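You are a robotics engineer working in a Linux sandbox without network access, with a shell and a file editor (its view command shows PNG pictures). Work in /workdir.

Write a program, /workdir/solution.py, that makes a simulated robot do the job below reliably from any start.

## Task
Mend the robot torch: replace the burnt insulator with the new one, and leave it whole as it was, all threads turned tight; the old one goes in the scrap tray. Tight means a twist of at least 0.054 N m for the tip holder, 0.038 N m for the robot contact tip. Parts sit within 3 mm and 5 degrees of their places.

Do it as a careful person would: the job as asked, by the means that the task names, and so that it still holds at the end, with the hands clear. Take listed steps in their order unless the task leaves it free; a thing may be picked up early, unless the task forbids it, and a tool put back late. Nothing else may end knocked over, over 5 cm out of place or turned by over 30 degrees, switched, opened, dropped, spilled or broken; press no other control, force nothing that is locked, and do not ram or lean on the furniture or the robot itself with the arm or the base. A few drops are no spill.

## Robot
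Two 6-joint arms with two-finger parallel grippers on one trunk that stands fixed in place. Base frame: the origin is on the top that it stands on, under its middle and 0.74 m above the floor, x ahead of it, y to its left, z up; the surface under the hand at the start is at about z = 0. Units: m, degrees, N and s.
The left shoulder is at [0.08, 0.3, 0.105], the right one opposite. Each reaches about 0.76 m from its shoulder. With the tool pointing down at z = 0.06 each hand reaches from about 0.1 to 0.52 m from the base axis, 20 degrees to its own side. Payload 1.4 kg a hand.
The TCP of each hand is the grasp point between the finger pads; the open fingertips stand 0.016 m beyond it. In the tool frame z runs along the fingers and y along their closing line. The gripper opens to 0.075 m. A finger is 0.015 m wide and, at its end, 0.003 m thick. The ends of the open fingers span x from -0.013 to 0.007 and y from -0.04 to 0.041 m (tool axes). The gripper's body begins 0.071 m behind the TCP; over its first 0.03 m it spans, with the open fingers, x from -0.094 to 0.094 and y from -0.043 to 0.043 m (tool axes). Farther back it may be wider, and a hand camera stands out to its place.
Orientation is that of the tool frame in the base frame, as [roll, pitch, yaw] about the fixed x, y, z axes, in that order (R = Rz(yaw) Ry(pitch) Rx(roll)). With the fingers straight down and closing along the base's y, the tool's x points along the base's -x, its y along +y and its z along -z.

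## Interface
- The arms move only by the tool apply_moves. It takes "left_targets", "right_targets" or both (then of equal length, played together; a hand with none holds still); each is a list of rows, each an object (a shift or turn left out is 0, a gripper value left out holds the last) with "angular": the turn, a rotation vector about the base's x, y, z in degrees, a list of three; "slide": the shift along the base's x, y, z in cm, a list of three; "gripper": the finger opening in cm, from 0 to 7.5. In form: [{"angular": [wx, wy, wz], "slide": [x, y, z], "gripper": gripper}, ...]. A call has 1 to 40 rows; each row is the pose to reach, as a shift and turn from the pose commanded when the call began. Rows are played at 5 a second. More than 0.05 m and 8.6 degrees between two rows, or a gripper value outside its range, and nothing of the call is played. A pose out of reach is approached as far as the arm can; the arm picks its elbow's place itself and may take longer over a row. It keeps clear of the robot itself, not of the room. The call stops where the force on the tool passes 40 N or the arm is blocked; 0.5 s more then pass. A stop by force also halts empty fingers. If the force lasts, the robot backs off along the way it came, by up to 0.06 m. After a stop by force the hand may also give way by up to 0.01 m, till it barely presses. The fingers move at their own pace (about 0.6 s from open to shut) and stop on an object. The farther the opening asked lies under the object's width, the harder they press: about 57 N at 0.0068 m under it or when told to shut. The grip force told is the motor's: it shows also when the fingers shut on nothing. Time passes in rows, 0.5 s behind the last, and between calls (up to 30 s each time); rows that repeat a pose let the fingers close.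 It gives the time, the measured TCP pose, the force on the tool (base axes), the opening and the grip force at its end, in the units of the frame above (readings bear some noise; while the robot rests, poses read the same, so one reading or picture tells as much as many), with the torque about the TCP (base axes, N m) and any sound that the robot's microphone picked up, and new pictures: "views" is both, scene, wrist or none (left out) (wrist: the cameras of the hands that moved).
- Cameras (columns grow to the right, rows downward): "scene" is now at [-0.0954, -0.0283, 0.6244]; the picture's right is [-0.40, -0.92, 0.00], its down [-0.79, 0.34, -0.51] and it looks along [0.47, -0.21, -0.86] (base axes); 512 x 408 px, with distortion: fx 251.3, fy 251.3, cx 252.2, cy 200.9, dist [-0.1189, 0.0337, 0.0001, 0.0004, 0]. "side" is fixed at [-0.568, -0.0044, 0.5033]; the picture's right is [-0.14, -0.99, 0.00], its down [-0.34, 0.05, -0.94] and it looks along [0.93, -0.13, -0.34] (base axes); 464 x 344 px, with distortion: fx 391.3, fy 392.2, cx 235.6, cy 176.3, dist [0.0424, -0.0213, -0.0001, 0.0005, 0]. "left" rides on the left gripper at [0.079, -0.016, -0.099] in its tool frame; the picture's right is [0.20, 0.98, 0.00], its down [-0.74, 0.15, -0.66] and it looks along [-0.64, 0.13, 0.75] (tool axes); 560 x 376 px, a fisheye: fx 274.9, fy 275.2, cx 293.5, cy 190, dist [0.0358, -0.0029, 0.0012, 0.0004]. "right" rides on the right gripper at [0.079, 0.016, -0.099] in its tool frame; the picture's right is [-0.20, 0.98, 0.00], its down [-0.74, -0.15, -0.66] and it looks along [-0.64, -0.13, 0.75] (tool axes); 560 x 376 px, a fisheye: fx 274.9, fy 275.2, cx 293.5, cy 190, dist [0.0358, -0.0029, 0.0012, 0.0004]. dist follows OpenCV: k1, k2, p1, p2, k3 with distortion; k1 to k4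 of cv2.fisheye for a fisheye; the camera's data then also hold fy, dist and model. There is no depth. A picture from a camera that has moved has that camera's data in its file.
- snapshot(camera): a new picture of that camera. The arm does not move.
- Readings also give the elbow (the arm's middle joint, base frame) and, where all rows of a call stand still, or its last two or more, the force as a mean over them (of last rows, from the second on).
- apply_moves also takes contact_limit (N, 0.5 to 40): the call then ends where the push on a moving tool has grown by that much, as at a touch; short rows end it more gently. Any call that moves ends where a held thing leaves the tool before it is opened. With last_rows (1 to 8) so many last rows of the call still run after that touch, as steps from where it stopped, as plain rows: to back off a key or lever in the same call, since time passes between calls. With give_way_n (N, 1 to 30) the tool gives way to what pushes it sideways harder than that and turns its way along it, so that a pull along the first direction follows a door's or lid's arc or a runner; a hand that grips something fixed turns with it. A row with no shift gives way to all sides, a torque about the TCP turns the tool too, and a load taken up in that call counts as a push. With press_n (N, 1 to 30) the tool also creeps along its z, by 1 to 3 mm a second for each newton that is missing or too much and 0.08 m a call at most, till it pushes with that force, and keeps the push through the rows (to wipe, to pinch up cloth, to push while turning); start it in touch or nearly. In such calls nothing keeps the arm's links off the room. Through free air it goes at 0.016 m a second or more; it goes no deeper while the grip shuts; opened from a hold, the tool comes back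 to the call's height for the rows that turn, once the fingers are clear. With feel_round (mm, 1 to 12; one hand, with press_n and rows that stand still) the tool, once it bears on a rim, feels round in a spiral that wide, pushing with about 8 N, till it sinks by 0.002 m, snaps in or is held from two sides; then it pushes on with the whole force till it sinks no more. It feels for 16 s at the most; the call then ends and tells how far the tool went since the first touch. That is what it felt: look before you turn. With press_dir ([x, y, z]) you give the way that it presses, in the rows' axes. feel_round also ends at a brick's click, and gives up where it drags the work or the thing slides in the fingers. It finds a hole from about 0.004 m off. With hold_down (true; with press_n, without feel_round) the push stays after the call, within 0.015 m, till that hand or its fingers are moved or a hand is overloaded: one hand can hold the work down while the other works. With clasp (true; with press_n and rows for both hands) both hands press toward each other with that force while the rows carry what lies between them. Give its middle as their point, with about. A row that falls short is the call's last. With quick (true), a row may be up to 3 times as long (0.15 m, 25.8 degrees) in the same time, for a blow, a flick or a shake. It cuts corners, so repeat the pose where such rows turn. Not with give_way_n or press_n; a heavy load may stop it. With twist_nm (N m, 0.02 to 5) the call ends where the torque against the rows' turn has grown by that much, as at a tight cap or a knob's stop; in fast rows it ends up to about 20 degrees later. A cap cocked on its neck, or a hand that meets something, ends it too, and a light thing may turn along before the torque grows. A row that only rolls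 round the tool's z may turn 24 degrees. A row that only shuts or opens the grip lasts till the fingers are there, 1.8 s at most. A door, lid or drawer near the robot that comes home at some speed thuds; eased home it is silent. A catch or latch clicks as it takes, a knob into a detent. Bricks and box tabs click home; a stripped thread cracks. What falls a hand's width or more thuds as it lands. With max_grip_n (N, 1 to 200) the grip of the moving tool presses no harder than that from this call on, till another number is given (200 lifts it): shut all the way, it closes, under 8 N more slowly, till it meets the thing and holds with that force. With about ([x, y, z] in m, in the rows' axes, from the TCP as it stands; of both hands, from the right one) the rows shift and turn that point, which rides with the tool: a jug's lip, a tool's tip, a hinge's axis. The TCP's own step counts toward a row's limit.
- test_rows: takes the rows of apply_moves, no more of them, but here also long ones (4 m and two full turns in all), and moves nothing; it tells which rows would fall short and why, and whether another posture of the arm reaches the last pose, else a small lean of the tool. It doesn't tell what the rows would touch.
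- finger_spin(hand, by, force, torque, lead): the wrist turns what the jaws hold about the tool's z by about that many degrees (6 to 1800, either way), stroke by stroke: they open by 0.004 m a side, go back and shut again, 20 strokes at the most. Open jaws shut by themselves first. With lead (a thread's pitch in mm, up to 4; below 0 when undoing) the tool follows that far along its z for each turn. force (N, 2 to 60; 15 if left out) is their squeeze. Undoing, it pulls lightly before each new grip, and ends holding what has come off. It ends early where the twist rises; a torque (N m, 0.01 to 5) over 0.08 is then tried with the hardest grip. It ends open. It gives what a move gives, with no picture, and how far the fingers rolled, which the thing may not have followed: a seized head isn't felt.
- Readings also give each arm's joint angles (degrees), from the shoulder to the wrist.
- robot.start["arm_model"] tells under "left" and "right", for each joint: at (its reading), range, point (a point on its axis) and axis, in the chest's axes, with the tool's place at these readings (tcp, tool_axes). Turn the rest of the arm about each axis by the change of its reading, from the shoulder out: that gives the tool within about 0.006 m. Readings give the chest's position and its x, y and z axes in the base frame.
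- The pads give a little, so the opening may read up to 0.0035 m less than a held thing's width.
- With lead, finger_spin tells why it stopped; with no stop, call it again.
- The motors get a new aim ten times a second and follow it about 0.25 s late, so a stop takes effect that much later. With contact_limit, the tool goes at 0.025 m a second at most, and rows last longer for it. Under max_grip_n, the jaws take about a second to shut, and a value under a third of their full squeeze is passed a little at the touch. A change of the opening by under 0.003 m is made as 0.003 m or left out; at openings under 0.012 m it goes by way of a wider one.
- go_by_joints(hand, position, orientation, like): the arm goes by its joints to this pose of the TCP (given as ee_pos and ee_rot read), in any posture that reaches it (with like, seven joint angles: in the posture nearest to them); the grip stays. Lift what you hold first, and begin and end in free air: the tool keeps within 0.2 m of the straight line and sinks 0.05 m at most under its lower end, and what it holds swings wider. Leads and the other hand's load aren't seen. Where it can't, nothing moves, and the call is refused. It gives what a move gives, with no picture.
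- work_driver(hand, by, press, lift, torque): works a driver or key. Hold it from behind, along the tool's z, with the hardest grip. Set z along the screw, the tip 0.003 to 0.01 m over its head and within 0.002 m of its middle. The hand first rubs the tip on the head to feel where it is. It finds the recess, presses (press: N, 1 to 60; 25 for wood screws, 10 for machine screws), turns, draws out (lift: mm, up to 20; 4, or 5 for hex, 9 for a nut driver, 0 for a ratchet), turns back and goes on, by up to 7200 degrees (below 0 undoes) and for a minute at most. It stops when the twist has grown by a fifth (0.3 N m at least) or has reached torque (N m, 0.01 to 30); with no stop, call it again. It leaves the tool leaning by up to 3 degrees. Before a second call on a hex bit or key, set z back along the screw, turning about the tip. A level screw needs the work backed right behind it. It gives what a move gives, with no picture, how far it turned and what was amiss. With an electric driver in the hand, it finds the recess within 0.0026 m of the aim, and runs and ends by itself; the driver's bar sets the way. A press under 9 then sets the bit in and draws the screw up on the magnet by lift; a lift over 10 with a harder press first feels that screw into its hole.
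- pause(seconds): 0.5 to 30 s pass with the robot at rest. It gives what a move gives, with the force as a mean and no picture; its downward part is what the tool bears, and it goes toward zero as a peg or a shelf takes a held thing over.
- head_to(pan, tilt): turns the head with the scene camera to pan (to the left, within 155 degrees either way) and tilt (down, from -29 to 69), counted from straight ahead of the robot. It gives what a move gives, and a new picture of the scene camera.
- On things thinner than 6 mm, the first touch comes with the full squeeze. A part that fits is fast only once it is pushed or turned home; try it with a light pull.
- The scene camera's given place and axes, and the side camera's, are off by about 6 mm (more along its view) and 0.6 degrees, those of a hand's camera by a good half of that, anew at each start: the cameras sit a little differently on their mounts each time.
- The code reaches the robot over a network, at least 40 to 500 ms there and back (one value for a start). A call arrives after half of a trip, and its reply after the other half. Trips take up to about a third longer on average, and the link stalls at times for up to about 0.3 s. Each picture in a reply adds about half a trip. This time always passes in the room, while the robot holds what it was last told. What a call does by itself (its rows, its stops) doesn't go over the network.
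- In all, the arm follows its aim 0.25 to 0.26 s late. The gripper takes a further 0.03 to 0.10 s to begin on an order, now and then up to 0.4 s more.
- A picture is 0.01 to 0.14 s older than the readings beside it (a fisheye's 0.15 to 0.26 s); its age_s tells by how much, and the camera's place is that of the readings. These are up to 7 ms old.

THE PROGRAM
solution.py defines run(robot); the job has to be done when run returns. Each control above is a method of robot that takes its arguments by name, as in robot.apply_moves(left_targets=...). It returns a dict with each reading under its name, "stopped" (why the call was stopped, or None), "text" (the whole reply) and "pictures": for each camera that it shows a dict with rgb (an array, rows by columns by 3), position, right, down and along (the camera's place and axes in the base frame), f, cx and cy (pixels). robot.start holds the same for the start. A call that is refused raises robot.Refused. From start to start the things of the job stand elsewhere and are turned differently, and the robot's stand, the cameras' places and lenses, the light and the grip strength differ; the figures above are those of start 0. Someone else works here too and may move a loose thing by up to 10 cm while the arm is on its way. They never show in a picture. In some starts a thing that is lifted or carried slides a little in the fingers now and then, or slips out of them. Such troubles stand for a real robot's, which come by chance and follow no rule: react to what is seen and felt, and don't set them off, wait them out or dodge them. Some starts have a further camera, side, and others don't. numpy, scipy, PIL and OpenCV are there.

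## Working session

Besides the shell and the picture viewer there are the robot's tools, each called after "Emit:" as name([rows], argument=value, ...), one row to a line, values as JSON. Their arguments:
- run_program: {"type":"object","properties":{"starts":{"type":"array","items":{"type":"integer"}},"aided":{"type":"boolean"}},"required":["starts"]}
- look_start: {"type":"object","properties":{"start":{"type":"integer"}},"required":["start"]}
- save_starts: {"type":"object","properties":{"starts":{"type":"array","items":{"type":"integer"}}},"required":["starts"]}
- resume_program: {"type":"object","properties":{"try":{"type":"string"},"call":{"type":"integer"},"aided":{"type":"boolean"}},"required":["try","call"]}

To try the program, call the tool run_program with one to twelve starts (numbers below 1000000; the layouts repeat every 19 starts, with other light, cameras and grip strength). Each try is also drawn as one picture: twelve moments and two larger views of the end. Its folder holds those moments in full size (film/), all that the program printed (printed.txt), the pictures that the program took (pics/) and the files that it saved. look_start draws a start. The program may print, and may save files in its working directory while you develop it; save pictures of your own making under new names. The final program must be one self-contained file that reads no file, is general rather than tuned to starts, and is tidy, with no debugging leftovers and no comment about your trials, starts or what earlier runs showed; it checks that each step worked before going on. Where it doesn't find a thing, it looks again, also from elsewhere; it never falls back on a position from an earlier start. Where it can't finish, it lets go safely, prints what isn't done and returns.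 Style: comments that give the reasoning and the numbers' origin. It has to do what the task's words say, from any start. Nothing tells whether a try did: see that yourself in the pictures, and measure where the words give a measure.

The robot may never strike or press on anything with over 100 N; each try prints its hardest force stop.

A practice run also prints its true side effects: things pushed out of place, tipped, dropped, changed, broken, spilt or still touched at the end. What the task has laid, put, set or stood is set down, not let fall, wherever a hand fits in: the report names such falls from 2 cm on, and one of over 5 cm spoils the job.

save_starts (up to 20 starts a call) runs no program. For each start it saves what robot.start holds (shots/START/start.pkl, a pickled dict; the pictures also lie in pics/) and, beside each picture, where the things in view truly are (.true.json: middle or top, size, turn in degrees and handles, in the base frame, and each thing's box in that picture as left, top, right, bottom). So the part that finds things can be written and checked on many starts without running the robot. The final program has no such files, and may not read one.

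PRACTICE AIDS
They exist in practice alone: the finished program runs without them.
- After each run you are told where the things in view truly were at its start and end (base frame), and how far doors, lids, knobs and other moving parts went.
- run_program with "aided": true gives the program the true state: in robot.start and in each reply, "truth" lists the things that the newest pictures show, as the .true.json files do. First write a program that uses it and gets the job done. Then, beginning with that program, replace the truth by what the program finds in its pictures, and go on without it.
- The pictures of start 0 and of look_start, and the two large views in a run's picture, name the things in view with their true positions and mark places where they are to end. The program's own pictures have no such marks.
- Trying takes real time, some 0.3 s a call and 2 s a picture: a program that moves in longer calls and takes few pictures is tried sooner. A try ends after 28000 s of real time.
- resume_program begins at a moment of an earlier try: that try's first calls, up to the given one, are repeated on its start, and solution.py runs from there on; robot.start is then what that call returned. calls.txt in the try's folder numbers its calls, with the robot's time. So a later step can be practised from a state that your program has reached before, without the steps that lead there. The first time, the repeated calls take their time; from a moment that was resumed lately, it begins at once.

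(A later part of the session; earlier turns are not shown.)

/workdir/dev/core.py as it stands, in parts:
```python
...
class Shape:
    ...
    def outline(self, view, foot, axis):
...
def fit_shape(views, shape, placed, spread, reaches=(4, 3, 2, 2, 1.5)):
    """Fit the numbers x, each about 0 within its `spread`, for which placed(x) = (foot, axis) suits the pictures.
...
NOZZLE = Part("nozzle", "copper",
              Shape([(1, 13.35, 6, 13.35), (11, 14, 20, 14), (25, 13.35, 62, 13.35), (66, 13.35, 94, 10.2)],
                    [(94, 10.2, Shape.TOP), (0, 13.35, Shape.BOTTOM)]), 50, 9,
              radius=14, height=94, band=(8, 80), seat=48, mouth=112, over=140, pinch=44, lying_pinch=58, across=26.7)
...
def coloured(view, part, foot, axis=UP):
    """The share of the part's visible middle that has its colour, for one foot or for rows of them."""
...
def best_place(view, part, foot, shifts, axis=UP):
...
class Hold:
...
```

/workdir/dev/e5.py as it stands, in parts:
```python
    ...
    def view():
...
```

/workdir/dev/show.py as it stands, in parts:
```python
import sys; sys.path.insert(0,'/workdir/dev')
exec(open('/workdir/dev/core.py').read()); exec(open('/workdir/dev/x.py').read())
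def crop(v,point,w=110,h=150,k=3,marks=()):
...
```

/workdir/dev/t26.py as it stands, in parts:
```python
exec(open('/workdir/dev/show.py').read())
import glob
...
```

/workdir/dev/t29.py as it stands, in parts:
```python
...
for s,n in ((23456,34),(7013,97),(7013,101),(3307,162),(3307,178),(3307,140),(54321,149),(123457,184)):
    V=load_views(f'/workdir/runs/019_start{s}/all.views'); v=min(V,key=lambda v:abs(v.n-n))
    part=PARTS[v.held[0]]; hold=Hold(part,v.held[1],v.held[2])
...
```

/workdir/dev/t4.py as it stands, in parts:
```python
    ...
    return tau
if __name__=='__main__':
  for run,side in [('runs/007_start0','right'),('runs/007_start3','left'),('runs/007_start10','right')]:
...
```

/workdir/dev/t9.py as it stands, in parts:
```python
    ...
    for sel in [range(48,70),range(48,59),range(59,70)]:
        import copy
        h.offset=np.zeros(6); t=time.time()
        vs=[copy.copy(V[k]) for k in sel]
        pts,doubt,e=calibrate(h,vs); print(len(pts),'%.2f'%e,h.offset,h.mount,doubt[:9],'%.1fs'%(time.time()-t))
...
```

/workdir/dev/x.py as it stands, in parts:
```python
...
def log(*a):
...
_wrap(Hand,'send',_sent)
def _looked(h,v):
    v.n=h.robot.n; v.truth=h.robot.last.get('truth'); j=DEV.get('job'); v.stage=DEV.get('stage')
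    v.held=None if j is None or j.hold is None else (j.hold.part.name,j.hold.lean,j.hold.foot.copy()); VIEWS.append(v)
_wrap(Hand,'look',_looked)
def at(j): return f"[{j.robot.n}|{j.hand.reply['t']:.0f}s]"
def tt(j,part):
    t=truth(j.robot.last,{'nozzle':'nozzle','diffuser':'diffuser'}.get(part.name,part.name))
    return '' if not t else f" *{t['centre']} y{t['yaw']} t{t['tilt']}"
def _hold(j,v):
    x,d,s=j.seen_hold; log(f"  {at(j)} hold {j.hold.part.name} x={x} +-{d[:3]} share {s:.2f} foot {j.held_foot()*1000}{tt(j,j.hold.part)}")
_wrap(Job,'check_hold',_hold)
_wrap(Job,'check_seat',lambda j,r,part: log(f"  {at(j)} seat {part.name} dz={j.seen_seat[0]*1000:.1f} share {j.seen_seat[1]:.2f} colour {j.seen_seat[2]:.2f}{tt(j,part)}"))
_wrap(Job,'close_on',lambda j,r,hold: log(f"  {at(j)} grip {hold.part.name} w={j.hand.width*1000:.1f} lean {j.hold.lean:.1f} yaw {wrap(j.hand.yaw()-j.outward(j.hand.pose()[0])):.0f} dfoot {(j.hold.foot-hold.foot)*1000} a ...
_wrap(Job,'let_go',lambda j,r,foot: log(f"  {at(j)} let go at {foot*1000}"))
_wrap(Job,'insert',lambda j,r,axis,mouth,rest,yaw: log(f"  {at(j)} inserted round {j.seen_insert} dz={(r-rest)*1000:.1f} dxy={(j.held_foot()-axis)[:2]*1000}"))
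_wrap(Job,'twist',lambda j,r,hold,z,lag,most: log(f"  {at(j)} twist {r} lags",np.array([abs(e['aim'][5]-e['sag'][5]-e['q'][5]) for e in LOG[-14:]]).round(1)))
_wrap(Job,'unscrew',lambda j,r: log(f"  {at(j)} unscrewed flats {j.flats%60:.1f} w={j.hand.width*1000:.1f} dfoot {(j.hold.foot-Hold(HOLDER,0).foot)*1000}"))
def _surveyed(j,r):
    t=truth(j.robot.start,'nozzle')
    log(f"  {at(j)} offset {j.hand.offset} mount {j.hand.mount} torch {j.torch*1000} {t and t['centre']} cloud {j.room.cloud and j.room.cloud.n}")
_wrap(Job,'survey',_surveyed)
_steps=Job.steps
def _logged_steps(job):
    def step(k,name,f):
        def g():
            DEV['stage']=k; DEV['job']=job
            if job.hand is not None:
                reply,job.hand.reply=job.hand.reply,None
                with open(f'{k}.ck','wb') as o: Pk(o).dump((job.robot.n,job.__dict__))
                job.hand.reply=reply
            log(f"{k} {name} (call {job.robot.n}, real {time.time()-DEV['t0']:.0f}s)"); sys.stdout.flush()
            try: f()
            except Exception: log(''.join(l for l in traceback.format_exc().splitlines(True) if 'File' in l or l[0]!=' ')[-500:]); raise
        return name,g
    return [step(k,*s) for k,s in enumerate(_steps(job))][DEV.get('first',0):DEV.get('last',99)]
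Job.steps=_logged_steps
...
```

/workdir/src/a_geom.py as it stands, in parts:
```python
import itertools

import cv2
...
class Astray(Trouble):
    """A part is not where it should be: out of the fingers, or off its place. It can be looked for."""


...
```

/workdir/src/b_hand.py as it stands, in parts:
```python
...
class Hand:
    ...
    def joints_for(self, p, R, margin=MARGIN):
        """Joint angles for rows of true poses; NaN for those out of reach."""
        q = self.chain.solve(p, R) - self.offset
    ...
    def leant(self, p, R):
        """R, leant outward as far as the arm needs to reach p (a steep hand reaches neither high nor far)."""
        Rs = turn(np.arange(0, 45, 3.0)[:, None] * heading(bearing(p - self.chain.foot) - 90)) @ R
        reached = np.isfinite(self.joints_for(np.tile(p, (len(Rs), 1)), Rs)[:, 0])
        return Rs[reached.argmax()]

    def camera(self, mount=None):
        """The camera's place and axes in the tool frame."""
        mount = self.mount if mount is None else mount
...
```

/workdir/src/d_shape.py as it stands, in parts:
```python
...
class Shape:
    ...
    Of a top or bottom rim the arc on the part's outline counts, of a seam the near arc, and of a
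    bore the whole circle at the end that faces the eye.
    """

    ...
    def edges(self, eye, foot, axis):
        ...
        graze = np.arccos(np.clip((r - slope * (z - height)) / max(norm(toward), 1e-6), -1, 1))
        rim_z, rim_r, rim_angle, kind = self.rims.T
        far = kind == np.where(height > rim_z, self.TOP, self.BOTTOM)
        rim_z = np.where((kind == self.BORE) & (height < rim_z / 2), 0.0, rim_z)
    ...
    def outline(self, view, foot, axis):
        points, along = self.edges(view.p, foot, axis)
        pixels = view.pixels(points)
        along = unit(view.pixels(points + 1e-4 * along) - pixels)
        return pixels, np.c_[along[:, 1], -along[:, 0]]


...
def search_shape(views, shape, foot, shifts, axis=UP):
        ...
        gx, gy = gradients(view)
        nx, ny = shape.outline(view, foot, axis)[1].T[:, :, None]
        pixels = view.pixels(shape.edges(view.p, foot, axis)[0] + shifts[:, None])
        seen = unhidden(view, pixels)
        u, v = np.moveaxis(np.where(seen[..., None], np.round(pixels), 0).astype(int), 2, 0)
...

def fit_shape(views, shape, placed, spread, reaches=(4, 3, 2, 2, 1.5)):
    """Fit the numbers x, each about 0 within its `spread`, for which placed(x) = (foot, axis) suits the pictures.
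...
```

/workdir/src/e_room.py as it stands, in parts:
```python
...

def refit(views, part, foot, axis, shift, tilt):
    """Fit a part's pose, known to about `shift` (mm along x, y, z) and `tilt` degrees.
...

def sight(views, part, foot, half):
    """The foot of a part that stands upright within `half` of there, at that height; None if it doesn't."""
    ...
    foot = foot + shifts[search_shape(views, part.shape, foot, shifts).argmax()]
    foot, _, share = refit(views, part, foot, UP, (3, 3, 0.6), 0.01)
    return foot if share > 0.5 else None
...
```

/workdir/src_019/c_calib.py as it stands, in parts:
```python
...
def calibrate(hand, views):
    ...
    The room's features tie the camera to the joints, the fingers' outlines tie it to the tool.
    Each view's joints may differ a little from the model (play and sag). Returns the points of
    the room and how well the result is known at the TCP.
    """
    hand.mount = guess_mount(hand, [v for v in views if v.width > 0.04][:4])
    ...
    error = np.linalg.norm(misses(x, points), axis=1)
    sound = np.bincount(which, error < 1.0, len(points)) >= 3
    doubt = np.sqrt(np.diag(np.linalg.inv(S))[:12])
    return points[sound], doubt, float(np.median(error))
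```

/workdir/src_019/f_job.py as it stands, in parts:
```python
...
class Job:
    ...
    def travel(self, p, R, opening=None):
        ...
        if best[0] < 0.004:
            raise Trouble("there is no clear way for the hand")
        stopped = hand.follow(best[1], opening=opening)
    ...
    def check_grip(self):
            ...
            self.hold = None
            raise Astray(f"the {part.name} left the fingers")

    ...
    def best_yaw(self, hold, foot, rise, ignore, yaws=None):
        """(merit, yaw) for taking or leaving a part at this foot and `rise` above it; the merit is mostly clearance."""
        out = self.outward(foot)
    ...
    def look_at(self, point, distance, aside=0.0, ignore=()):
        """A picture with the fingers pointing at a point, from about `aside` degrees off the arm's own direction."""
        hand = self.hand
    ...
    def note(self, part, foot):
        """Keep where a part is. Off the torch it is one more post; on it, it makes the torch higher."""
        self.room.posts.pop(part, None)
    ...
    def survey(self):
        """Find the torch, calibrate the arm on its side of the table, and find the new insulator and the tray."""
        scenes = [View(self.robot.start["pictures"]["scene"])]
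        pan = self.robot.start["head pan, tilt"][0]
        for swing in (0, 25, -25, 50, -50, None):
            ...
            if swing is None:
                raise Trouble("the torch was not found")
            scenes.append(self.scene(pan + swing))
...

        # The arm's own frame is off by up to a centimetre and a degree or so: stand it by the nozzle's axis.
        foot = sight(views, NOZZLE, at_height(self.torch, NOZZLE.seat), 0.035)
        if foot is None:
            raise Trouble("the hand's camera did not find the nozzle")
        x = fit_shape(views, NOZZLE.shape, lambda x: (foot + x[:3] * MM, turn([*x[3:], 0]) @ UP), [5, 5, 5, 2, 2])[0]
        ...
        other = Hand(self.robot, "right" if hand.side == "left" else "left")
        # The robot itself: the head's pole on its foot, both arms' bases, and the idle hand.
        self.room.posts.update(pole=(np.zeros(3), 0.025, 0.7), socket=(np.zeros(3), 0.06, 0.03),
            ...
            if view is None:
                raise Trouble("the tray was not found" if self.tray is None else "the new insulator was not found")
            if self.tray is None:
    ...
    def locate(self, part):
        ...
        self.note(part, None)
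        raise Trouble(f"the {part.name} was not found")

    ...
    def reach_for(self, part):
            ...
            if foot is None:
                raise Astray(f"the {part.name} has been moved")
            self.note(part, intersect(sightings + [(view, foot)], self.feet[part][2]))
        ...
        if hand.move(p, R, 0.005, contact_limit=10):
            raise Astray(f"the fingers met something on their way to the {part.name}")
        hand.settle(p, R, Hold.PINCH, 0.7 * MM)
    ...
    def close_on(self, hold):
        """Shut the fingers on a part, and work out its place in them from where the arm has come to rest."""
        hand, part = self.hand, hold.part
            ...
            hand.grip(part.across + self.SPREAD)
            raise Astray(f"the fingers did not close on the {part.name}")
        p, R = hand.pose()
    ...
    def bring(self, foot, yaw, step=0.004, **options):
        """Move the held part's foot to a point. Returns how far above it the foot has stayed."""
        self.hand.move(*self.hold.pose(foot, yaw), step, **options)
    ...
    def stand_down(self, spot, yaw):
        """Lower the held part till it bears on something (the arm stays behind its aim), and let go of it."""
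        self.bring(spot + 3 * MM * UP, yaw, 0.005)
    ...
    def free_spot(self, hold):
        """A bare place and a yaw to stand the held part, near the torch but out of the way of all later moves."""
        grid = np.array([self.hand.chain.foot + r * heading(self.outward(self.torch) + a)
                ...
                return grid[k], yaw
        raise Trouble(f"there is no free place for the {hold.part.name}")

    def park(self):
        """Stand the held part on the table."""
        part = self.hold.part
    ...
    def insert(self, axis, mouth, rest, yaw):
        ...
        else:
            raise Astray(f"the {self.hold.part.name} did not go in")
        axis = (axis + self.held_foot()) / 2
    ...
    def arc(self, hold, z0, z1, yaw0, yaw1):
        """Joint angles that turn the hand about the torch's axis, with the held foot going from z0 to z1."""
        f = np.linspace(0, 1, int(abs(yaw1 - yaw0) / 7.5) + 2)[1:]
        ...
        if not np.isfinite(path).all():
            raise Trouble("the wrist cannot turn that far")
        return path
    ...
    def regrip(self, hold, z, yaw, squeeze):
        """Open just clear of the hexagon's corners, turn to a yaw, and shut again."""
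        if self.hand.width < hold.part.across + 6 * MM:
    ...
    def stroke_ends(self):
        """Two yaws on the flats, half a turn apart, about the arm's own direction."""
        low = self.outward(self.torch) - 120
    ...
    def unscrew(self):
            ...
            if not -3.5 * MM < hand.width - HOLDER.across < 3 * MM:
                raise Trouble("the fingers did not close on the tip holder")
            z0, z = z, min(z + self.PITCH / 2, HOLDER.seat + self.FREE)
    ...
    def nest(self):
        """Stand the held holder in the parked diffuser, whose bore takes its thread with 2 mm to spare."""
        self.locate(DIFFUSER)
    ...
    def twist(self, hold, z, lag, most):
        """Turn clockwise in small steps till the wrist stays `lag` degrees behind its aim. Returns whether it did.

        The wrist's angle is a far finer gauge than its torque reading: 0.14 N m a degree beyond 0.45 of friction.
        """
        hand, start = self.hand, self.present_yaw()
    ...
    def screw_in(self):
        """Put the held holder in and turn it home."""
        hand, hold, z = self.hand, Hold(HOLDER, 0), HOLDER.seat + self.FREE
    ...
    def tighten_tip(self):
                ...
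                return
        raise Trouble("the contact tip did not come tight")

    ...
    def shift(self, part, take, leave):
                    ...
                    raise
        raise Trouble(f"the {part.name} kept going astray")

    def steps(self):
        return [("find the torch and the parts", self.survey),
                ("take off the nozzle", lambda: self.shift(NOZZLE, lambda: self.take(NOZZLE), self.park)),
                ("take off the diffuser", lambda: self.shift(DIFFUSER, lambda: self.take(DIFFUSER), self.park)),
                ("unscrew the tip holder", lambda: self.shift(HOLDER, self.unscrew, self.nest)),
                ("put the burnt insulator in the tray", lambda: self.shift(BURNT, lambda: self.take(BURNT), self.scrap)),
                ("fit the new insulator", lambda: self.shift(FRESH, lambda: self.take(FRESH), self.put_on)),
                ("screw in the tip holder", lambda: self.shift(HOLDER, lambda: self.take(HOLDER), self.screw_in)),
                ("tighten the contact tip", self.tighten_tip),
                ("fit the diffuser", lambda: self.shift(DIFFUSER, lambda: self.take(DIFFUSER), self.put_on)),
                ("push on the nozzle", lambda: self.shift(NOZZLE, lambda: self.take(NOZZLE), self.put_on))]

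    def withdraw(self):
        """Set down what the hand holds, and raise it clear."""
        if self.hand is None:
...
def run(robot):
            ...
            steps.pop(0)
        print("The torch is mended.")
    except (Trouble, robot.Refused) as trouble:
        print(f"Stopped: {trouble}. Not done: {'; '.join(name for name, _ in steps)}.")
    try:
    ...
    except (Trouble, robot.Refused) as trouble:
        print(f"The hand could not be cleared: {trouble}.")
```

View /workdir/pics/a.png

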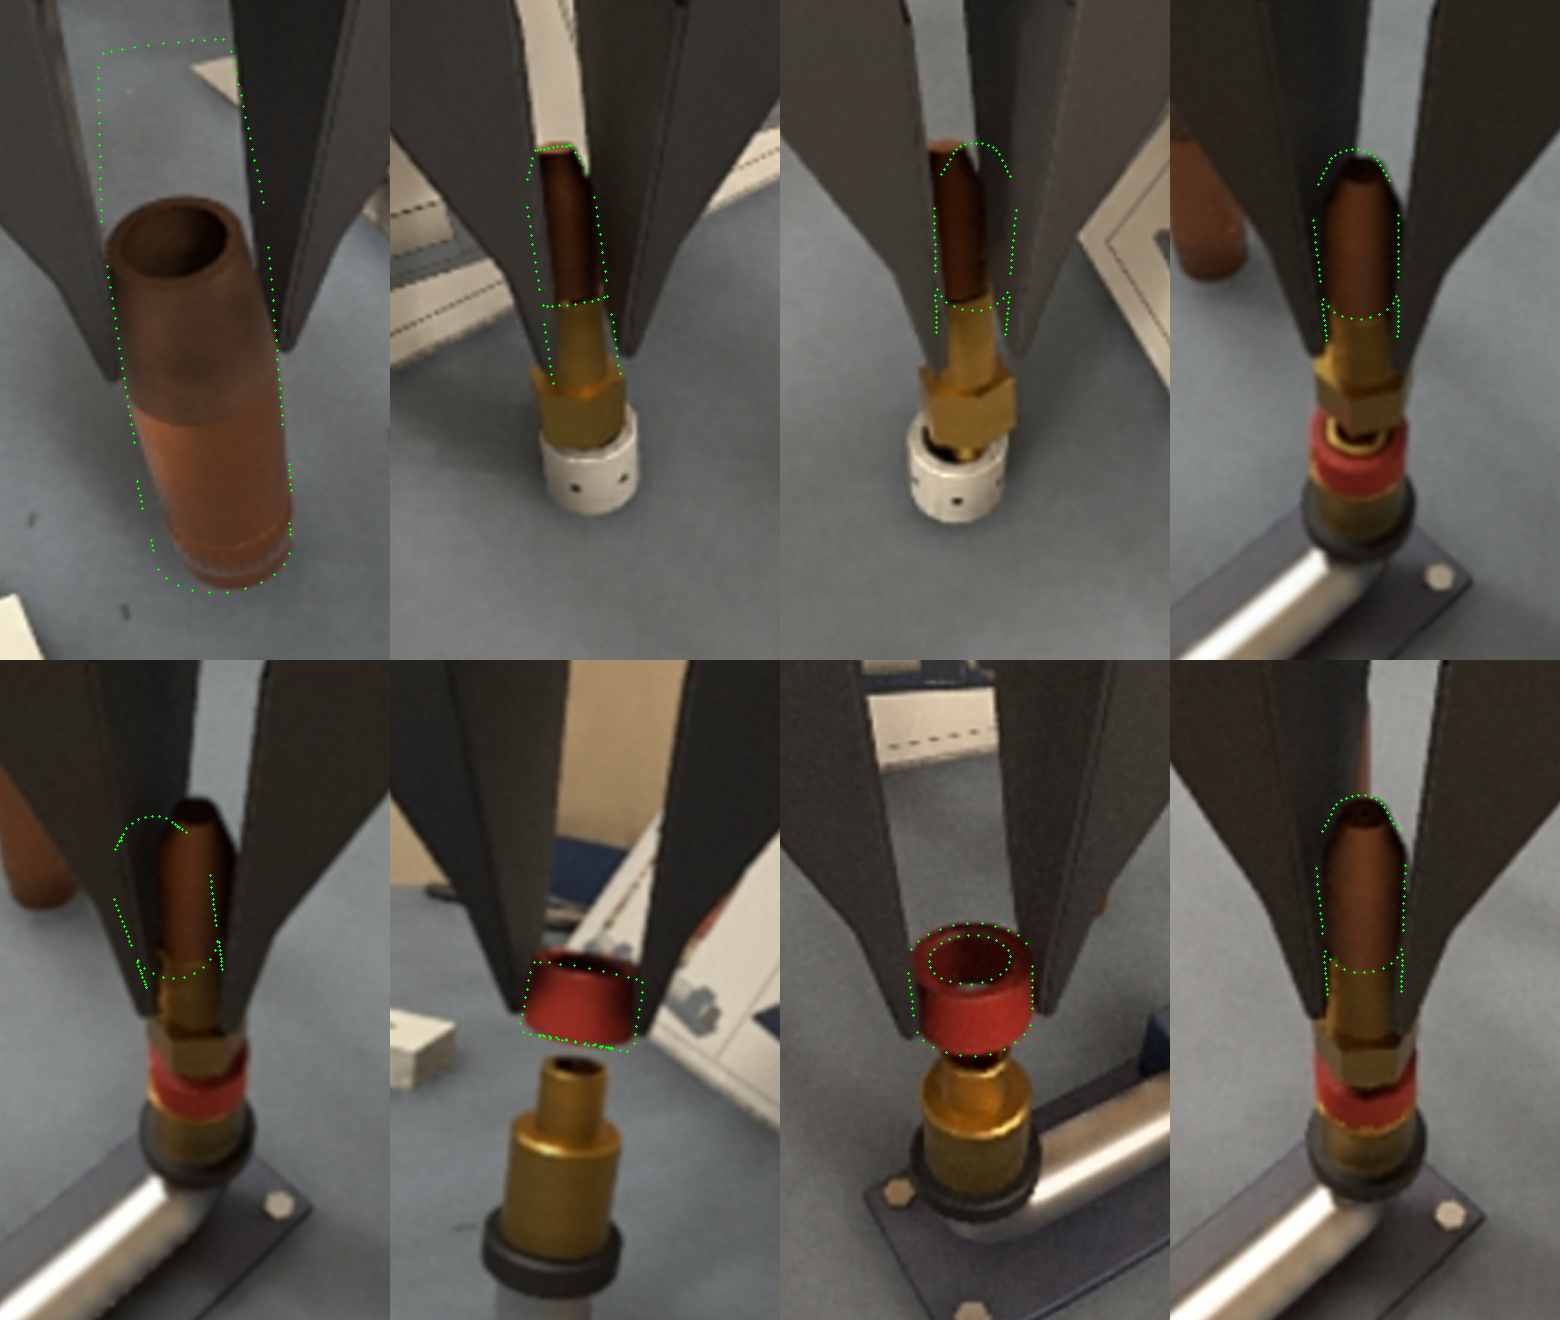

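```bash
cd /workdir; cat > dev/t28.py <<'E'
exec(open('/workdir/dev/show.py').read())
import glob
def measure(view,hold):
    p,R,part=view.tool_p,view.tool_R,hold.part
    pinch=(Hold.PINCH-hold.foot)@hold.axis; pivot=hold.foot+hold.axis*pinch
    def changed(x):
        axis=tool_axes(0,hold.lean+x[2]).T@UP
        return pivot-axis*(pinch+x[0]*MM)+np.cross([0,1,0],axis)*x[1]*MM, axis
    def placed(x):
        f,a=changed(x); return p+R@f+R[:,1]*x[3]*MM,R@a
    def fit(x0):
        x,d,s=fit_shape([view],part.shape,lambda x:placed(x0+x),[3,1,3,0.4]); return s,coloured(view,part,*placed(x0+x)),x0+x
    near=fit(np.zeros(4))
    grid=np.array([(s,o) for s in np.arange(-2,(part.height-pinch)/MM,1.0) for o in np.arange(-5,part.height/MM/5+1,1.0)])
    best=[]
    for tilt in np.arange(-45,46,3.0):
        foot,axis=placed([0,0,tilt,0]); sh=grid@np.array([-axis,np.cross(R[:,1],axis)])*MM
        sc,f=best_place(view,part,foot,sh,axis); best.append((sc,*grid[np.abs(foot+sh-f).sum(1).argmin()],tilt,0))
    fits=[fit(np.array(b[1:])) for b in sorted(best,reverse=True)[:8]]
    wide=max(fits,key=lambda f:f[0]+0.5*f[1])
    return near,wide,placed(wide[2]),fits
if __name__=='__main__':
  ims=[]
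  for s,n in ((23456,34),(7013,97),(7013,101),(3307,162),(3307,178),(3307,140),(54321,149),(123457,184)):
    V=load_views(f'/workdir/runs/019_start{s}/all.views'); v=min(V,key=lambda v:abs(v.n-n))
    part=PARTS[v.held[0]]; hold=Hold(part,v.held[1],v.held[2]); t0=time.time()
    near,wide,(f,a),fits=measure(v,hold)
    print(s,n,'near %.2f %.2f'%near[:2],near[2][:3],'wide %.2f %.2f'%wide[:2],wide[2][:3],'%.1fs'%(time.time()-t0))
    ims.append(crop(v,v.tool_p+v.tool_R@[0,0,0.012],130,220,2,[(part.shape.outline(v,f,a)[0],(0,255,0))]))
  sheet(ims,4)
E
python3 dev/t28.py
```

```text
23456 34 near 0.22 0.79 [ 0.61 -0.71  0.81] wide 0.41 0.84 [ 1.34  3.06 17.67] 1.4s
7013 97 near 0.00 0.60 [0. 0. 0.] wide 0.59 0.90 [23.   12.77 21.23] 0.8s
7013 101 near 0.00 0.60 [0. 0. 0.] wide 0.58 0.90 [22.07 13.19 33.26] 0.8s
3307 162 near 0.00 0.50 [-0.17  0.02  0.1 ] wide 0.62 0.92 [11.75  2.02 -6.61] 0.8s
3307 178 near 0.00 0.60 [-0.23  0.02  0.12] wide 0.57 0.91 [11.24  4.11 -4.89] 0.8s
3307 140 near 0.55 0.95 [-0.37  0.27  0.85] wide 0.78 0.95 [ 1.67  3.13 13.34] 0.2s
54321 149 near 0.71 0.95 [0.25 0.68 3.22] wide 0.87 0.95 [ 2.74  3.32 -0.72] 0.2s
123457 184 near 0.00 0.60 [0. 0. 0.] wide 0.62 0.90 [ 7.57 -1.77 -2.34] 0.8s
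```

View /workdir/pics/a.png

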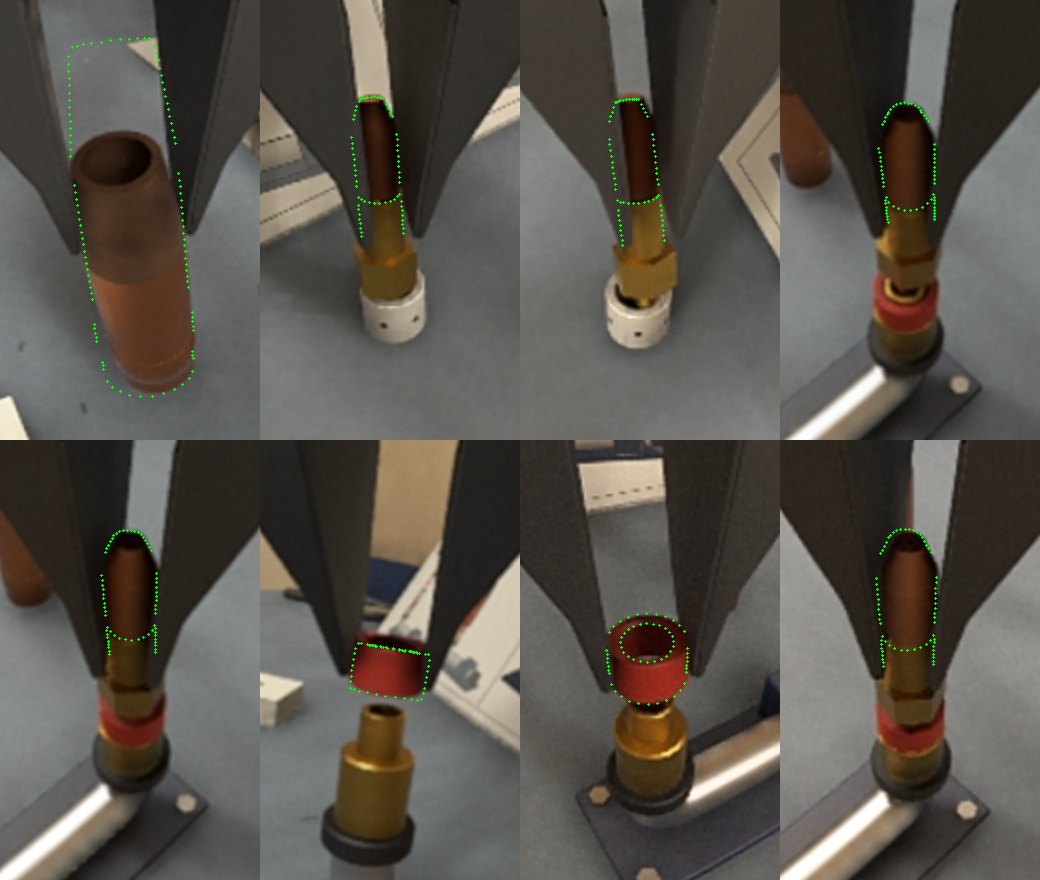

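```bash
cd /workdir; cat > dev/t29.py <<'E'
__name__='x'
exec(open('/workdir/dev/t28.py').read())
V=load_views(f'/workdir/runs/019_start23456/all.views'); v=min(V,key=lambda v:abs(v.n-34))
hold=Hold(NOZZLE,v.held[1],v.held[2]); p,R=v.tool_p,v.tool_R
near,wide,_,fits=measure(v,hold)
for f in fits: print('%.2f %.2f'%f[:2],f[2])
foot=p+R@hold.foot; res=[]
sh=np.array([(a,b,c) for a in np.arange(-20,20,1.5) for b in np.arange(-6,6.1,1) for c in np.arange(-40,-10,1.5)])*MM
yaw=bearing(R[:,1])-90; sh=sh@turn(UP*yaw).T
for ty in range(-15,16,5):
  for tx in (-4,0,4):
    axis=turn(R[:,1]*ty+heading(yaw)*tx)@UP
    sc,f=best_place(v,NOZZLE,foot,sh,axis); f,a,s=refit([v],NOZZLE,f,axis,(3,3,3),4); res.append((s,sc,R.T@(f-p)*1000,R.T@a,f,a))
res.sort(key=lambda r:-r[0])
for r in res[:4]: print('%.2f %.2f'%r[:2],r[2],r[3])
print(hold.foot*1000,hold.axis)
sheet([crop(v,v.tool_p+v.tool_R@[0,0,0.012],130,220,3,[(NOZZLE.shape.outline(v,*res[0][4:])[0],(0,255,0))])],1)
E
python3 dev/t29.py
```

```text
0.43 0.79 [ 1.51  2.76 16.68 -0.88]
0.41 0.84 [ 1.34  3.06 17.67 -0.86]
0.35 0.79 [-2.65 -2.8  13.87 -0.09]
0.30 0.84 [ 0.43 -4.84  6.33 -0.24]
0.38 0.79 [-1.38 -0.18 16.29 -0.42]
0.24 0.89 [ 4.76 -1.55  4.36 -0.61]
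0.27 0.84 [ 3.31 -5.09 -1.18 -0.27]
0.21 0.89 [ 3.4  -5.12  0.3  -0.24]
0.93 1.09 [11.79 -6.62 80.09] [-0.1   0.11 -0.99]
0.93 1.11 [11.68 -6.69 80.83] [-0.11  0.1  -0.99]
0.91 1.08 [11.48 -6.81 81.94] [-0.13  0.1  -0.99]
0.91 0.82 [11.64 -6.7  81.05] [-0.11  0.1  -0.99]
[12.44 -0.   59.07] [-0.24  0.   -0.97]
```

View /workdir/pics/a.png

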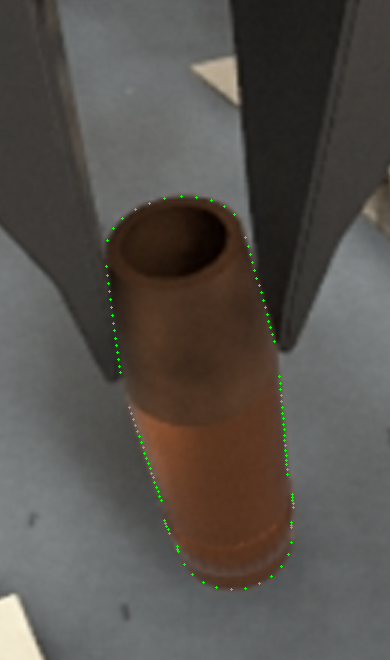

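```bash
cd /workdir; grep -h " seat " runs/019_*/log.txt | awk '{k=$3; n[k]++; for(i=1;i<=NF;i++){if($i=="share"){s=$(i+1)}; if($i=="colour"){c=$(i+1)}}; if(!(k in m)||s<m[k])m[k]=s; if(!(k in d)||c<d[k])d[k]=c} END{for(k in n)print k,n[k],m[k],d[k]}'
python3 - <<'E'
def sub(path,old,new):
    s=open(path).read(); assert s.count(old)==1,(path,old,s.count(old)); open(path,'w').write(s.replace(old,new))
P='src/d_shape.py'
sub(P,'''    bore the whole circle at the end that faces the eye.
''','''    bore the whole circle at the end that faces the eye, unless that is seen almost edge on.
''')
sub(P,'''        rim_z, rim_r, rim_angle, kind = self.rims.T
''','''        edge_on = np.abs(height - self.rims[:, 0] / 2) < 0.4 * norm(toward)
        rim_z, rim_r, rim_angle, kind = self.rims[~(edge_on & (self.rims[:, 3] == self.BORE))].T
''')
sub(P,'''        points, along = self.edges(view.p, foot, axis)
        pixels = view.pixels(points)
        along = unit(view.pixels(points + 1e-4 * along) - pixels)
        return pixels, np.c_[along[:, 1], -along[:, 0]]
''','''        """Points on the edges, their pixels, and the edges' normals in the picture."""
        points, along = self.edges(view.p, foot, axis)
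        pixels = view.pixels(points)
        along = unit(view.pixels(points + 1e-4 * along) - pixels)
        return points, pixels, np.c_[along[:, 1], -along[:, 0]]
''')
sub(P,'''        nx, ny = shape.outline(view, foot, axis)[1].T[:, :, None]
        pixels = view.pixels(shape.edges(view.p, foot, axis)[0] + shifts[:, None])
''','''        points, _, normals = shape.outline(view, foot, axis)
        nx, ny = normals.T[:, :, None]
        pixels = view.pixels(points + shifts[:, None])
''')
s=open(P).read(); a=s.index('def fit_shape(')
s=s[:a]+'''def fit_shape(views, shape, foot, axis, pivot, shift, tilt):
    """Fit a shape to the pictures' edges, from a pose that is known to about `shift` and `tilt`.

    `shift` is in mm along x, y and z, at the height `pivot` on the axis; `tilt` is in degrees.
    Returns foot, axis, and the share of the visible outline that was found on an edge.
    """
    spread, x = np.array([*shift, tilt, tilt, tilt], float), np.zeros(6)

    def placed():
        new = turn(x[3:]) @ axis
        return foot + x[:3] * MM + (axis - new) * pivot, new

    for reach in (4, 3, 2, 2, 1.5):
        H, g, found, shown = np.diag(spread ** -2), -x / spread ** 2, 0, 0
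        for view in views:
            points, pixels, normals = shape.outline(view, *placed())
            offset, strength = find_edges(view, pixels, normals, reach)
            arms = points - foot - x[:3] * MM - axis * pivot
            J = slopes(lambda y: (view.pixels(points + y[:3] * MM + np.cross(np.radians(y[3:]), arms)) * normals).sum(1),
                       np.zeros(6), 1e-3)[1]
            seen = unhidden(view, pixels)
            # Neighbouring samples err alike, so each counts as good to a pixel rather than to a third of one.
            weight = seen * np.clip(strength / 0.05 - 0.3, 0, 1) / (1 + (offset / (reach / 3)) ** 2)
            H += J.T @ (J * weight[:, None])
            g += J.T @ (offset * weight)
            found, shown = found + (seen & (strength > 0.02) & (np.abs(offset) < 1)).sum(), shown + seen.sum()
        x += np.linalg.solve(H, g)
    return *placed(), found / (shown + 5)
'''
open(P,'w').write(s)
P='src/e_room.py'
s=open(P).read(); a=s.index('def refit('); b=s.index('def sight(')
s=s[:a]+'''def refit(views, part, foot, axis, shift, tilt=0.01):
    """fit_shape for a part; where the colour is wrong, none of the outline counts."""
    foot, axis, share = fit_shape(views, part.shape, foot, axis, part.pinch, shift, tilt)
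    return foot, axis, share * (np.mean([coloured(view, part, foot, axis) for view in views]) > 0.3)


'''+s[b:]
s=s.replace("(3, 3, 0.6), 0.01)","(3, 3, 0.6))")
open(P,'w').write(s)
sub('src/a_geom.py','import itertools\n','import copy\nimport itertools\n')
sub('src/a_geom.py','''"""A part is not where it should be: out of the fingers, or off its place. It can be looked for."""''','''"""A part is not where it should be, in the fingers or on its place. The step can be tried again."""''')
P='src/b_hand.py'
sub(P,'''        """R, leant outward as far as the arm needs to reach p (a steep hand reaches neither high nor far)."""
        Rs = turn(np.arange(0, 45, 3.0)[:, None] * heading(bearing(p - self.chain.foot) - 90)) @ R
''','''        """R, leant outward as far as the arm needs to reach p (a steep hand reaches neither high nor far).

        Where that doesn't help, the hand gives up its own lean first.
        """
        leans = turn(np.arange(0, 45, 3.0)[:, None] * heading(bearing(p - self.chain.foot) - 90))
        Rs = np.vstack([leans @ R, leans @ tool_axes(bearing(R[:, 1]) - 90)])
''')
P='src/c_calib.py'
sub(P,'''Returns the points of
    the room and how well the result is known at the TCP.
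''','''Returns the points
    of the room.
''')
sub(P,'''    sound = np.bincount(which, error < 1.0, len(points)) >= 3
    doubt = np.sqrt(np.diag(np.linalg.inv(S))[:12])
    return points[sound], doubt, float(np.median(error))
''','''    return points[np.bincount(which, error < 1.0, len(points)) >= 3]
''')
E
cat > src/f_hold.py <<'E'


# ---------------------------------------------------------------- a part in the fingers

class Hold:
    """How a part sits between the fingers: its foot and its axis in the tool frame."""

    PINCH = np.array([1.0, 0.0, 15.5]) * MM  # the middle of the fingertips' edges
    CORNER = 4.5 * MM  # how far their corners lie from it; leaning lowers one of them

    def __init__(self, part, foot, axis, sound=True):
        self.part, self.foot, self.axis = part, foot, axis
        self.sound = sound  # known well enough to put the part on the torch
        self.pinch = max((self.PINCH - foot) @ axis, 0.0)
        self.skew = turn(np.degrees(np.cross(axis, unit(axis * [1, 0, 1]))))
        upright = np.degrees(np.arctan2(-axis[0], -axis[2]))
        # The tool's lean for setting the part down. Beyond -30 or 36 degrees, each degree brings the gripper's
        # body 2.2 mm nearer the table. So the part may have to be let go tilted, or else be laid down.
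        spare = self.pinch / (2.2 * MM)
        self.lean = float(np.clip(upright, -30 - spare, 36 + spare))
        if abs(upright - self.lean) > part.steady:
            self.lean = upright - 90 * np.sign(upright)
        self.tilt = abs(upright - self.lean)

    @classmethod
    def planned(cls, part, lean, pinch=None):
        """The hold on an upright part, with the fingertips' lowest corner `pinch` above its foot."""
        axis = tool_axes(0, lean).T @ UP
        return cls(part, cls.PINCH - axis * ((pinch or part.pinch) + cls.CORNER * abs(axis[0])), axis)

    def pose(self, foot, yaw):
        """The tool's pose that stands the part on this point."""
        R = tool_axes(yaw, self.lean) @ self.skew
        return foot - R @ self.foot, R

    def points(self):
        circle = turn(np.arange(0, 360, 60.0)[:, None] * self.axis) @ [0.0, self.part.radius, 0.0]
        return np.vstack([self.foot + self.axis * z + circle for z in np.linspace(0, self.part.height, 4)])

    def as_seen(self, view):
        """The hold that a picture from the hand shows: this very one, unless the part has moved in the fingers."""
        part, pivot = self.part, self.foot + self.axis * self.pinch
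        colours(view)
        view = copy.copy(view)
        view.p, view.R = view.tool_R.T @ (view.p - view.tool_p), view.tool_R.T @ view.R
        foot, axis, share = refit([view], part, self.foot, self.axis, (1, 0.4, 3), 3)
        if share < 0.72:
            # It may have slid as far as its top, worked back between the fingers, and swung.
            moves = np.array(list(itertools.product(np.arange(-2 * MM, part.height - self.pinch, MM),
                                                    np.arange(-5 * MM, part.height / 5, MM))))
            guesses = []
            for swing, skew in itertools.product(range(-45, 46, 3), (-6, 0, 6) if part is NOZZLE else (0,)):
                turned = turn([skew, swing, 0]) @ self.axis
                shifts = moves @ [-turned, np.cross([0, 1, 0], turned)]
                guesses.append((*best_place(view, part, pivot - turned * self.pinch, shifts, turned), turned))
            fits = [refit([view], part, *guess[1:], (1.5, 0.7, 3), 3) for guess in sorted(guesses, key=lambda g: -g[0])[:8]]
            foot, axis, _ = max([(foot, axis, share + 0.2)] + fits, key=lambda fit: fit[2])
        moved, swung = norm(foot + axis * self.pinch - pivot), angle_between(axis, self.axis)
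        # On a part that has not moved, the fit is off by 1 mm and 2 degrees, give or take half of that.
        if moved < 2.7 * MM and swung < 4.5:
            return self
        return Hold(part, foot, axis, self.sound and moved < 6 * MM and swung < 10)


ON_HEXAGON = Hold.planned(HOLDER, 0, 12.5 * MM)  # the fingertips stay 3 mm above the insulator
ON_TIP = Hold.planned(HOLDER, 0, 45.5 * MM)
E
git mv 2>/dev/null; mv src/f_job.py /tmp/f_job_old.py
cat > src/g_job.py <<'E'


# ---------------------------------------------------------------- the job

class Job:
    SPREAD = 14 * MM  # how much wider than a part the fingers open
    PITCH = 1.25 * MM  # the holder's thread, M8
    FREE = 4 * MM  # how far above its seat the holder rests when its thread is out
    NEST = 9 * MM  # the height of the holder's foot when it stands in the parked diffuser
    # Viewpoints for the calibration, round the nozzle: outward, leftward, height, yaw, lean, the lean's direction.
    # They move every joint both ways and keep the fingertips 2 cm above the nozzle.
    VIEWPOINTS = [(-0.03, 0.0, 0.19, 0, 20, 0), (-0.08, 0.06, 0.20, -35, 25, -20), (0.03, 0.09, 0.22, -70, 30, -10),
                  (0.0, 0.04, 0.185, -75, 12, 0), (-0.12, 0.0, 0.24, 0, 25, 0), (-0.10, -0.02, 0.18, 10, 5, 0),
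                  (-0.08, -0.06, 0.20, 35, 25, 25), (0.0, -0.04, 0.185, 75, 12, 0), (0.03, -0.09, 0.22, 70, 30, 10),
                  (0.0, 0.0, 0.26, 0, 35, 0), (-0.04, 0.02, 0.185, -20, 35, 15), (-0.02, -0.01, 0.185, 20, 20, -20)]

    def __init__(self, robot):
        self.robot = robot
        self.room = Room()
        self.hand = self.hold = self.torch = self.tray = None
        self.feet, self.axes = {}, {}  # of the parts that are not in the hand
        self.screwed = True  # whether the holder is in its thread
        self.flats = 0.0  # a yaw at which the fingers meet flats of the holder's hexagon

    def note(self, part, foot, axis=UP):
        """Keep where a part is. Off the torch it is one more post; on it, it makes the torch higher."""
        self.room.posts.pop(part, None)
        self.feet.pop(part, None)
        if foot is not None:
            self.feet[part], self.axes[part] = foot, axis
            if not self.on_torch(part):
                line = np.linspace(foot, foot + axis * part.height, 1 if self.stands(part) else 7)
                top = foot[2] + part.height if self.stands(part) else line[:, 2].max() + part.radius
                self.room.posts[part] = (line, part.radius, top)
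        tops = [foot[2] + other.height for other, foot in self.feet.items() if self.on_torch(other)]
        self.room.posts["torch"] = (self.torch, NOZZLE.radius, max(tops + [HOLDER.mouth]))

    def on_torch(self, part):
        return self.feet[part][2] > 0.04 and beside(self.feet[part], self.torch) < 0.01

    def stands(self, part):
        return self.axes[part][2] > 0.95

    # ------------------------------------------------------------ moving about

    def outward(self, point):
        return bearing(point - self.hand.chain.foot)

    def clearance(self, p, R, opening, ignore=(), carried=None):
        """The least gap between the hand, in any of these poses, and the room; the further below 0, the more overlap."""
        points = hand_points(opening)
        tips = points[:, 2] > -0.015  # these alone may come down to the table
        if carried is not None:
            points, tips = np.vstack([points, carried.points()]), np.r_[tips, [False] * len(carried.points())]
        points = np.atleast_2d(p)[:, None] + points @ np.reshape(R, (-1, 3, 3)).transpose(0, 2, 1)
        gaps = np.minimum(self.room.gaps(points, ignore), np.where(tips, 1.0, points[..., 2]))
        return gaps.min() if gaps.min() > 0 else -0.02 - 1e-3 * (gaps <= 0).sum(1).max()

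    def way_to(self, p, R, opening):
        """Joint angles up, across and down to a pose, no higher than it takes to pass everything by 18 mm."""
        hand = self.hand
        ends = [hand.pose(), (p, R)]
        # Close to its own base the hand can't rise straight up: it slants outward as it does.
        slants = [max(0.17 - beside(a, hand.chain.foot), 0.0) * heading(self.outward(a)) for a, _ in ends]
        best_gap, best_path = 0.004, None
        for z in np.arange(max(a[2] + norm(slant) for (a, _), slant in zip(ends, slants)), 0.3, 0.015):
            tops = [at_height(a + slant, z) for (a, _), slant in zip(ends, slants)]
            first, last = [(top, hand.leant(top, A)) for top, (_, A) in zip(tops, ends)]
            rows = max(norm(last[0] - first[0]) / 0.025, norm(turn_of(last[1] @ first[1].T)) / 7.5)
            across = np.linspace(hand.joints_for(*first)[0], hand.joints_for(*last)[0], int(rows) + 2)
            path = np.vstack([hand.line(*first, 0.02)[:-1], across, hand.line(p, R, 0.015, start=last)])
            if np.isfinite(path).all():
                gap = self.clearance(*hand.pose(across), max(hand.width, opening or 0), carried=self.hold)
                if gap > best_gap + 0.5 * MM:
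                    best_gap, best_path = gap, path
                if gap > 0.018:
                    break
        return best_path

    def go(self, path, opening=None):
        """Run a free way. The soft arm can be held up without any stop by force, so its arrival is checked too."""
        hand = self.hand
        stopped = hand.follow(path, opening=opening)
        self.check_grip()
        if stopped != "out of reach" and (stopped or norm(hand.pose()[0] - hand.pose(path[-1])[0]) > 0.015):
            hand.follow(path[np.abs(path - hand.q).max(1).argmin()::-1], free=False)
            raise Astray("the hand was held up on its way")

    def travel(self, p, R, opening=None):
        path = self.way_to(p, self.hand.leant(p, R), opening)
        if path is None:
            raise Astray("there is no clear way for the hand")
        self.go(path, opening)

    def step_back(self, rise):
        """Raise the hand."""
        p, R = self.hand.pose()
        p = p + rise * UP + max(0.17 - beside(p, self.hand.chain.foot), 0.0) * heading(self.outward(p)) * rise
        self.hand.move(p, self.hand.leant(p, R), 0.008)

    def best_yaw(self, hold, foot, rise, ignore):
        """(merit, yaw) for taking or leaving a part at this foot and `rise` above it; the merit is mostly clearance."""
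        out = self.outward(foot)
        most = 105 if beside(foot, self.hand.chain.foot) > 0.14 else 60  # nearer, the wrist would meet the arm
        yaws = out + np.arange(-most, most + 1, 15.0)
        p, R = (np.array(a) for a in zip(*[hold.pose(foot, yaw) for yaw in yaws]))
        q = self.hand.joints_for(p - 3 * MM * UP, R) + self.hand.joints_for(p + rise * UP, R)
        opening = hold.part.across + self.SPREAD
        options = [(min(self.clearance(p[k], R[k], opening, ignore), 0.02) - 2e-5 * abs(yaws[k] - out), yaws[k])
                   for k in np.flatnonzero(np.isfinite(q[:, 0]))]
        return max(options, default=(-np.inf, out))

    # ------------------------------------------------------------ looking

    def look(self):
        view = self.hand.look()
        if self.hold is not None:
            part = self.hold.part
            view.carried = silhouette(view, view.tool_p + view.tool_R @ (self.hold.foot - 0.01 * self.hold.axis),
                                      view.tool_R @ self.hold.axis, part.radius + 4 * MM, part.height + 0.015)
        return view

    def look_at(self, point, distance, aside=0.0, ignore=()):
        """A picture with the fingers pointing at a point, from about `aside` degrees off the arm's own direction."""
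        hand = self.hand
        options = itertools.product((0.0, 0.03, 0.06, 0.1), range(-90, 91, 15), (8, 20, 35, -8, -25))
        for more, yaw, lean in sorted(options, key=lambda o: o[0] / 0.03 + (abs(o[1] - aside) + abs(o[2] - 8)) / 30):
            R = tool_axes(self.outward(point) + yaw, lean)
            p = point - (distance + more) * R[:, 2]
            sight_line = np.linspace(p + R @ hand.camera()[0], point, 30)
            if (self.clearance(p, R, hand.width, carried=self.hold) > 0.012 and hand.reaches(p, R)
                    and self.room.gaps(sight_line[sight_line[:, 2] > Room.CLAMP], ignore).min(initial=1) > 0):
                path = self.way_to(p, R, None)
                if path is not None:
                    self.go(path)
                    return self.look()
        return None

    def scene(self, pan=None):
        reply = self.robot.snapshot(camera="scene") if pan is None else self.robot.head_to(pan=float(pan), tilt=60.0)
        return View(reply["pictures"]["scene"])

    def look_around(self, place):
        """Pictures from higher up: of a place from three sides, then of the table all round the arm."""
        spots = [(place, aside) for aside in (0, 75, -75)]
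        spots += [(self.hand.chain.foot + 0.2 * heading(self.outward(self.torch) + swing), aside)
                  for swing, aside in ((0, 0), (40, 60), (-40, -60), (80, 0), (-80, 0))]
        for spot, aside in spots:
            view = self.look_at(at_height(spot, 0.06), 0.11, aside)
            if view is not None:
                yield view
            # The hand now stands elsewhere, so the head may see what it hid.
            yield self.scene(bearing(spot))

    def survey(self):
        """Find the torch, calibrate the arm on its side of the table, and find the new insulator and the tray."""
        scenes = [View(self.robot.start["pictures"]["scene"])]
        pan = self.robot.start["head pan, tilt"][0]
        for swing in (0, 25, -25, 50, -50, None):
            found = part_blobs(scenes[-1], NOZZLE, NOZZLE.seat + NOZZLE.band.mean())
            if found:
                break
            if swing is None:
                raise Trouble("the torch was not found")
            scenes.append(self.scene(pan + swing))
        self.torch = at_height(found[0], 0.0)
        hand = self.hand = Hand(self.robot, "left" if self.torch[1] > 0 else "right")
        p, R = hand.pose()
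        hand.move(at_height(p, 0.195), hand.leant(at_height(p, 0.205), R), opening=0.075)
        out, views = self.outward(self.torch), []
        for ahead, left, z, yaw, lean, toward in self.VIEWPOINTS:
            p = self.torch + ahead * heading(out) + left * heading(out + 90) + z * UP
            q = hand.joints_for(p, hand.leant(p, tool_axes(out + yaw, lean, out + toward)))[0]
            if np.isfinite(q).all():
                hand.follow(np.linspace(hand.q, q, int(np.abs(q - hand.q).max() / 7) + 2)[1:])
                views.append(hand.look())
                if abs(left) > 0.08:
                    scenes.append(self.scene())
        points = calibrate(hand, views)

        # The arm's own frame is off by up to a centimetre and a degree or so: stand it by the nozzle's axis.
        foot = sight(views, NOZZLE, at_height(self.torch, NOZZLE.seat), 0.035)
        if foot is None:
            raise Trouble("the hand's camera did not find the nozzle")
        foot, axis, _ = refit(views, NOZZLE, foot, UP, (5, 5, 5), 2)
        R = turn(np.degrees(np.cross(axis, UP)))
        t = at_height(self.torch, NOZZLE.seat) - R @ foot
        hand.chain.shift(R, t)
        for view in views:
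            hand.place(view)

        for part in (NOZZLE, DIFFUSER, HOLDER, BURNT):
            self.note(part, at_height(self.torch, part.seat))
        other = Hand(self.robot, "right" if hand.side == "left" else "left")
        # The robot itself: the head's pole on its foot, both arms' bases, and the idle hand.
        self.room.posts.update(pole=(np.zeros(3), 0.025, 0.7), socket=(np.zeros(3), 0.06, 0.03),
                               base=(hand.chain.foot, 0.055, 0.25), plate=(hand.chain.foot, 0.07, 0.01),
                               far_base=(other.chain.foot, 0.1, 0.4), idle=(other.pose()[0], 0.11, 0.4))
        self.room.add_points(points @ R.T + t)
        self.room.add_views(scenes)
        self.room.add_views(views)
        for view in itertools.chain(scenes[::-1], self.look_around(self.torch)):
            if self.tray is None:
                self.tray = next(iter(blobs(view, "yellow", 0.012, TRAY_AREA)), None)
            if FRESH not in self.feet:
                self.note(FRESH, next((at_height(p, 0.0) for p in part_blobs(view, FRESH, FRESH.band.mean())), None))
            if self.tray is not None and FRESH in self.feet:
                return
        raise Trouble("the tray was not found" if self.tray is None else "the new insulator was not found")

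    def leads(self, view, part, near):
        """Places within reach where a picture shows a part's colour, other parts aside; the nearest come first."""
        taken = view.carried
        for other, (feet, radius, top) in self.room.posts.items():
            if other is not part and (other == "torch" or other in self.feet):
                taken = taken | silhouette(view, feet * [1, 1, 0], UP, radius, top)
        # Its colour is higher up if it stands than if it lies; the height between suits both.
        points = part_blobs(view, part, (part.band.mean() + part.across / 2) / 2)
        return sorted((p for p in points if not looked_up(view, taken, p) and 0.06 < beside(p, self.hand.chain.foot) < 0.58),
                      key=lambda p: beside(p, near))

    def inspect(self, part, point, floor):
        """Look closely from two sides for a part whose colour may be at a point. Returns the pictures if it is found."""
        views = []
        self.note(part, at_height(point, floor))
        for aside in (-30, 30):
            view = self.look_at(at_height(point, floor + part.height), 0.045, aside, (part,))
            if view is None:
                return None
            views.append(view)
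            foot = sight([view], part, at_height(point, floor), 0.014)
            leads = [foot + part.band.mean() * UP] if foot is not None else self.leads(view, part, point)
            if not leads:
                return None
            if beside(leads[0], point) > 0.04 and len(views) == 1:
                self.note(part, at_height(leads[0], floor))
            point = leads[0]
        pose = find_pose(views, part, point, floor)
        if pose is None:
            return None
        foot, axis = pose
        # The two views tell the height to about 2 mm; where it is that near the expected one, that is the better guess.
        above = foot[2] - floor if axis[2] > 0.95 else foot[2] + axis[2] * part.lying_pinch - part.across / 2
        if above < 4 * MM:
            ray = views[-1].p - foot - axis * part.band.mean()
            foot = foot - ray * above / ray[2]
        self.note(part, foot, axis)
        self.room.add_views(views, part)
        return views

    def locate(self, part):
        """Find a loose part, standing or lying: where it was, else anywhere. Returns close pictures of it."""
        last = self.feet[part]
        middle = last + self.axes[part] * part.band.mean()
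        floor = last[2] if self.stands(part) else 0.0
        if beside(last, self.torch) < 0.03:
            # Lost over the torch, it may have dropped onto it.
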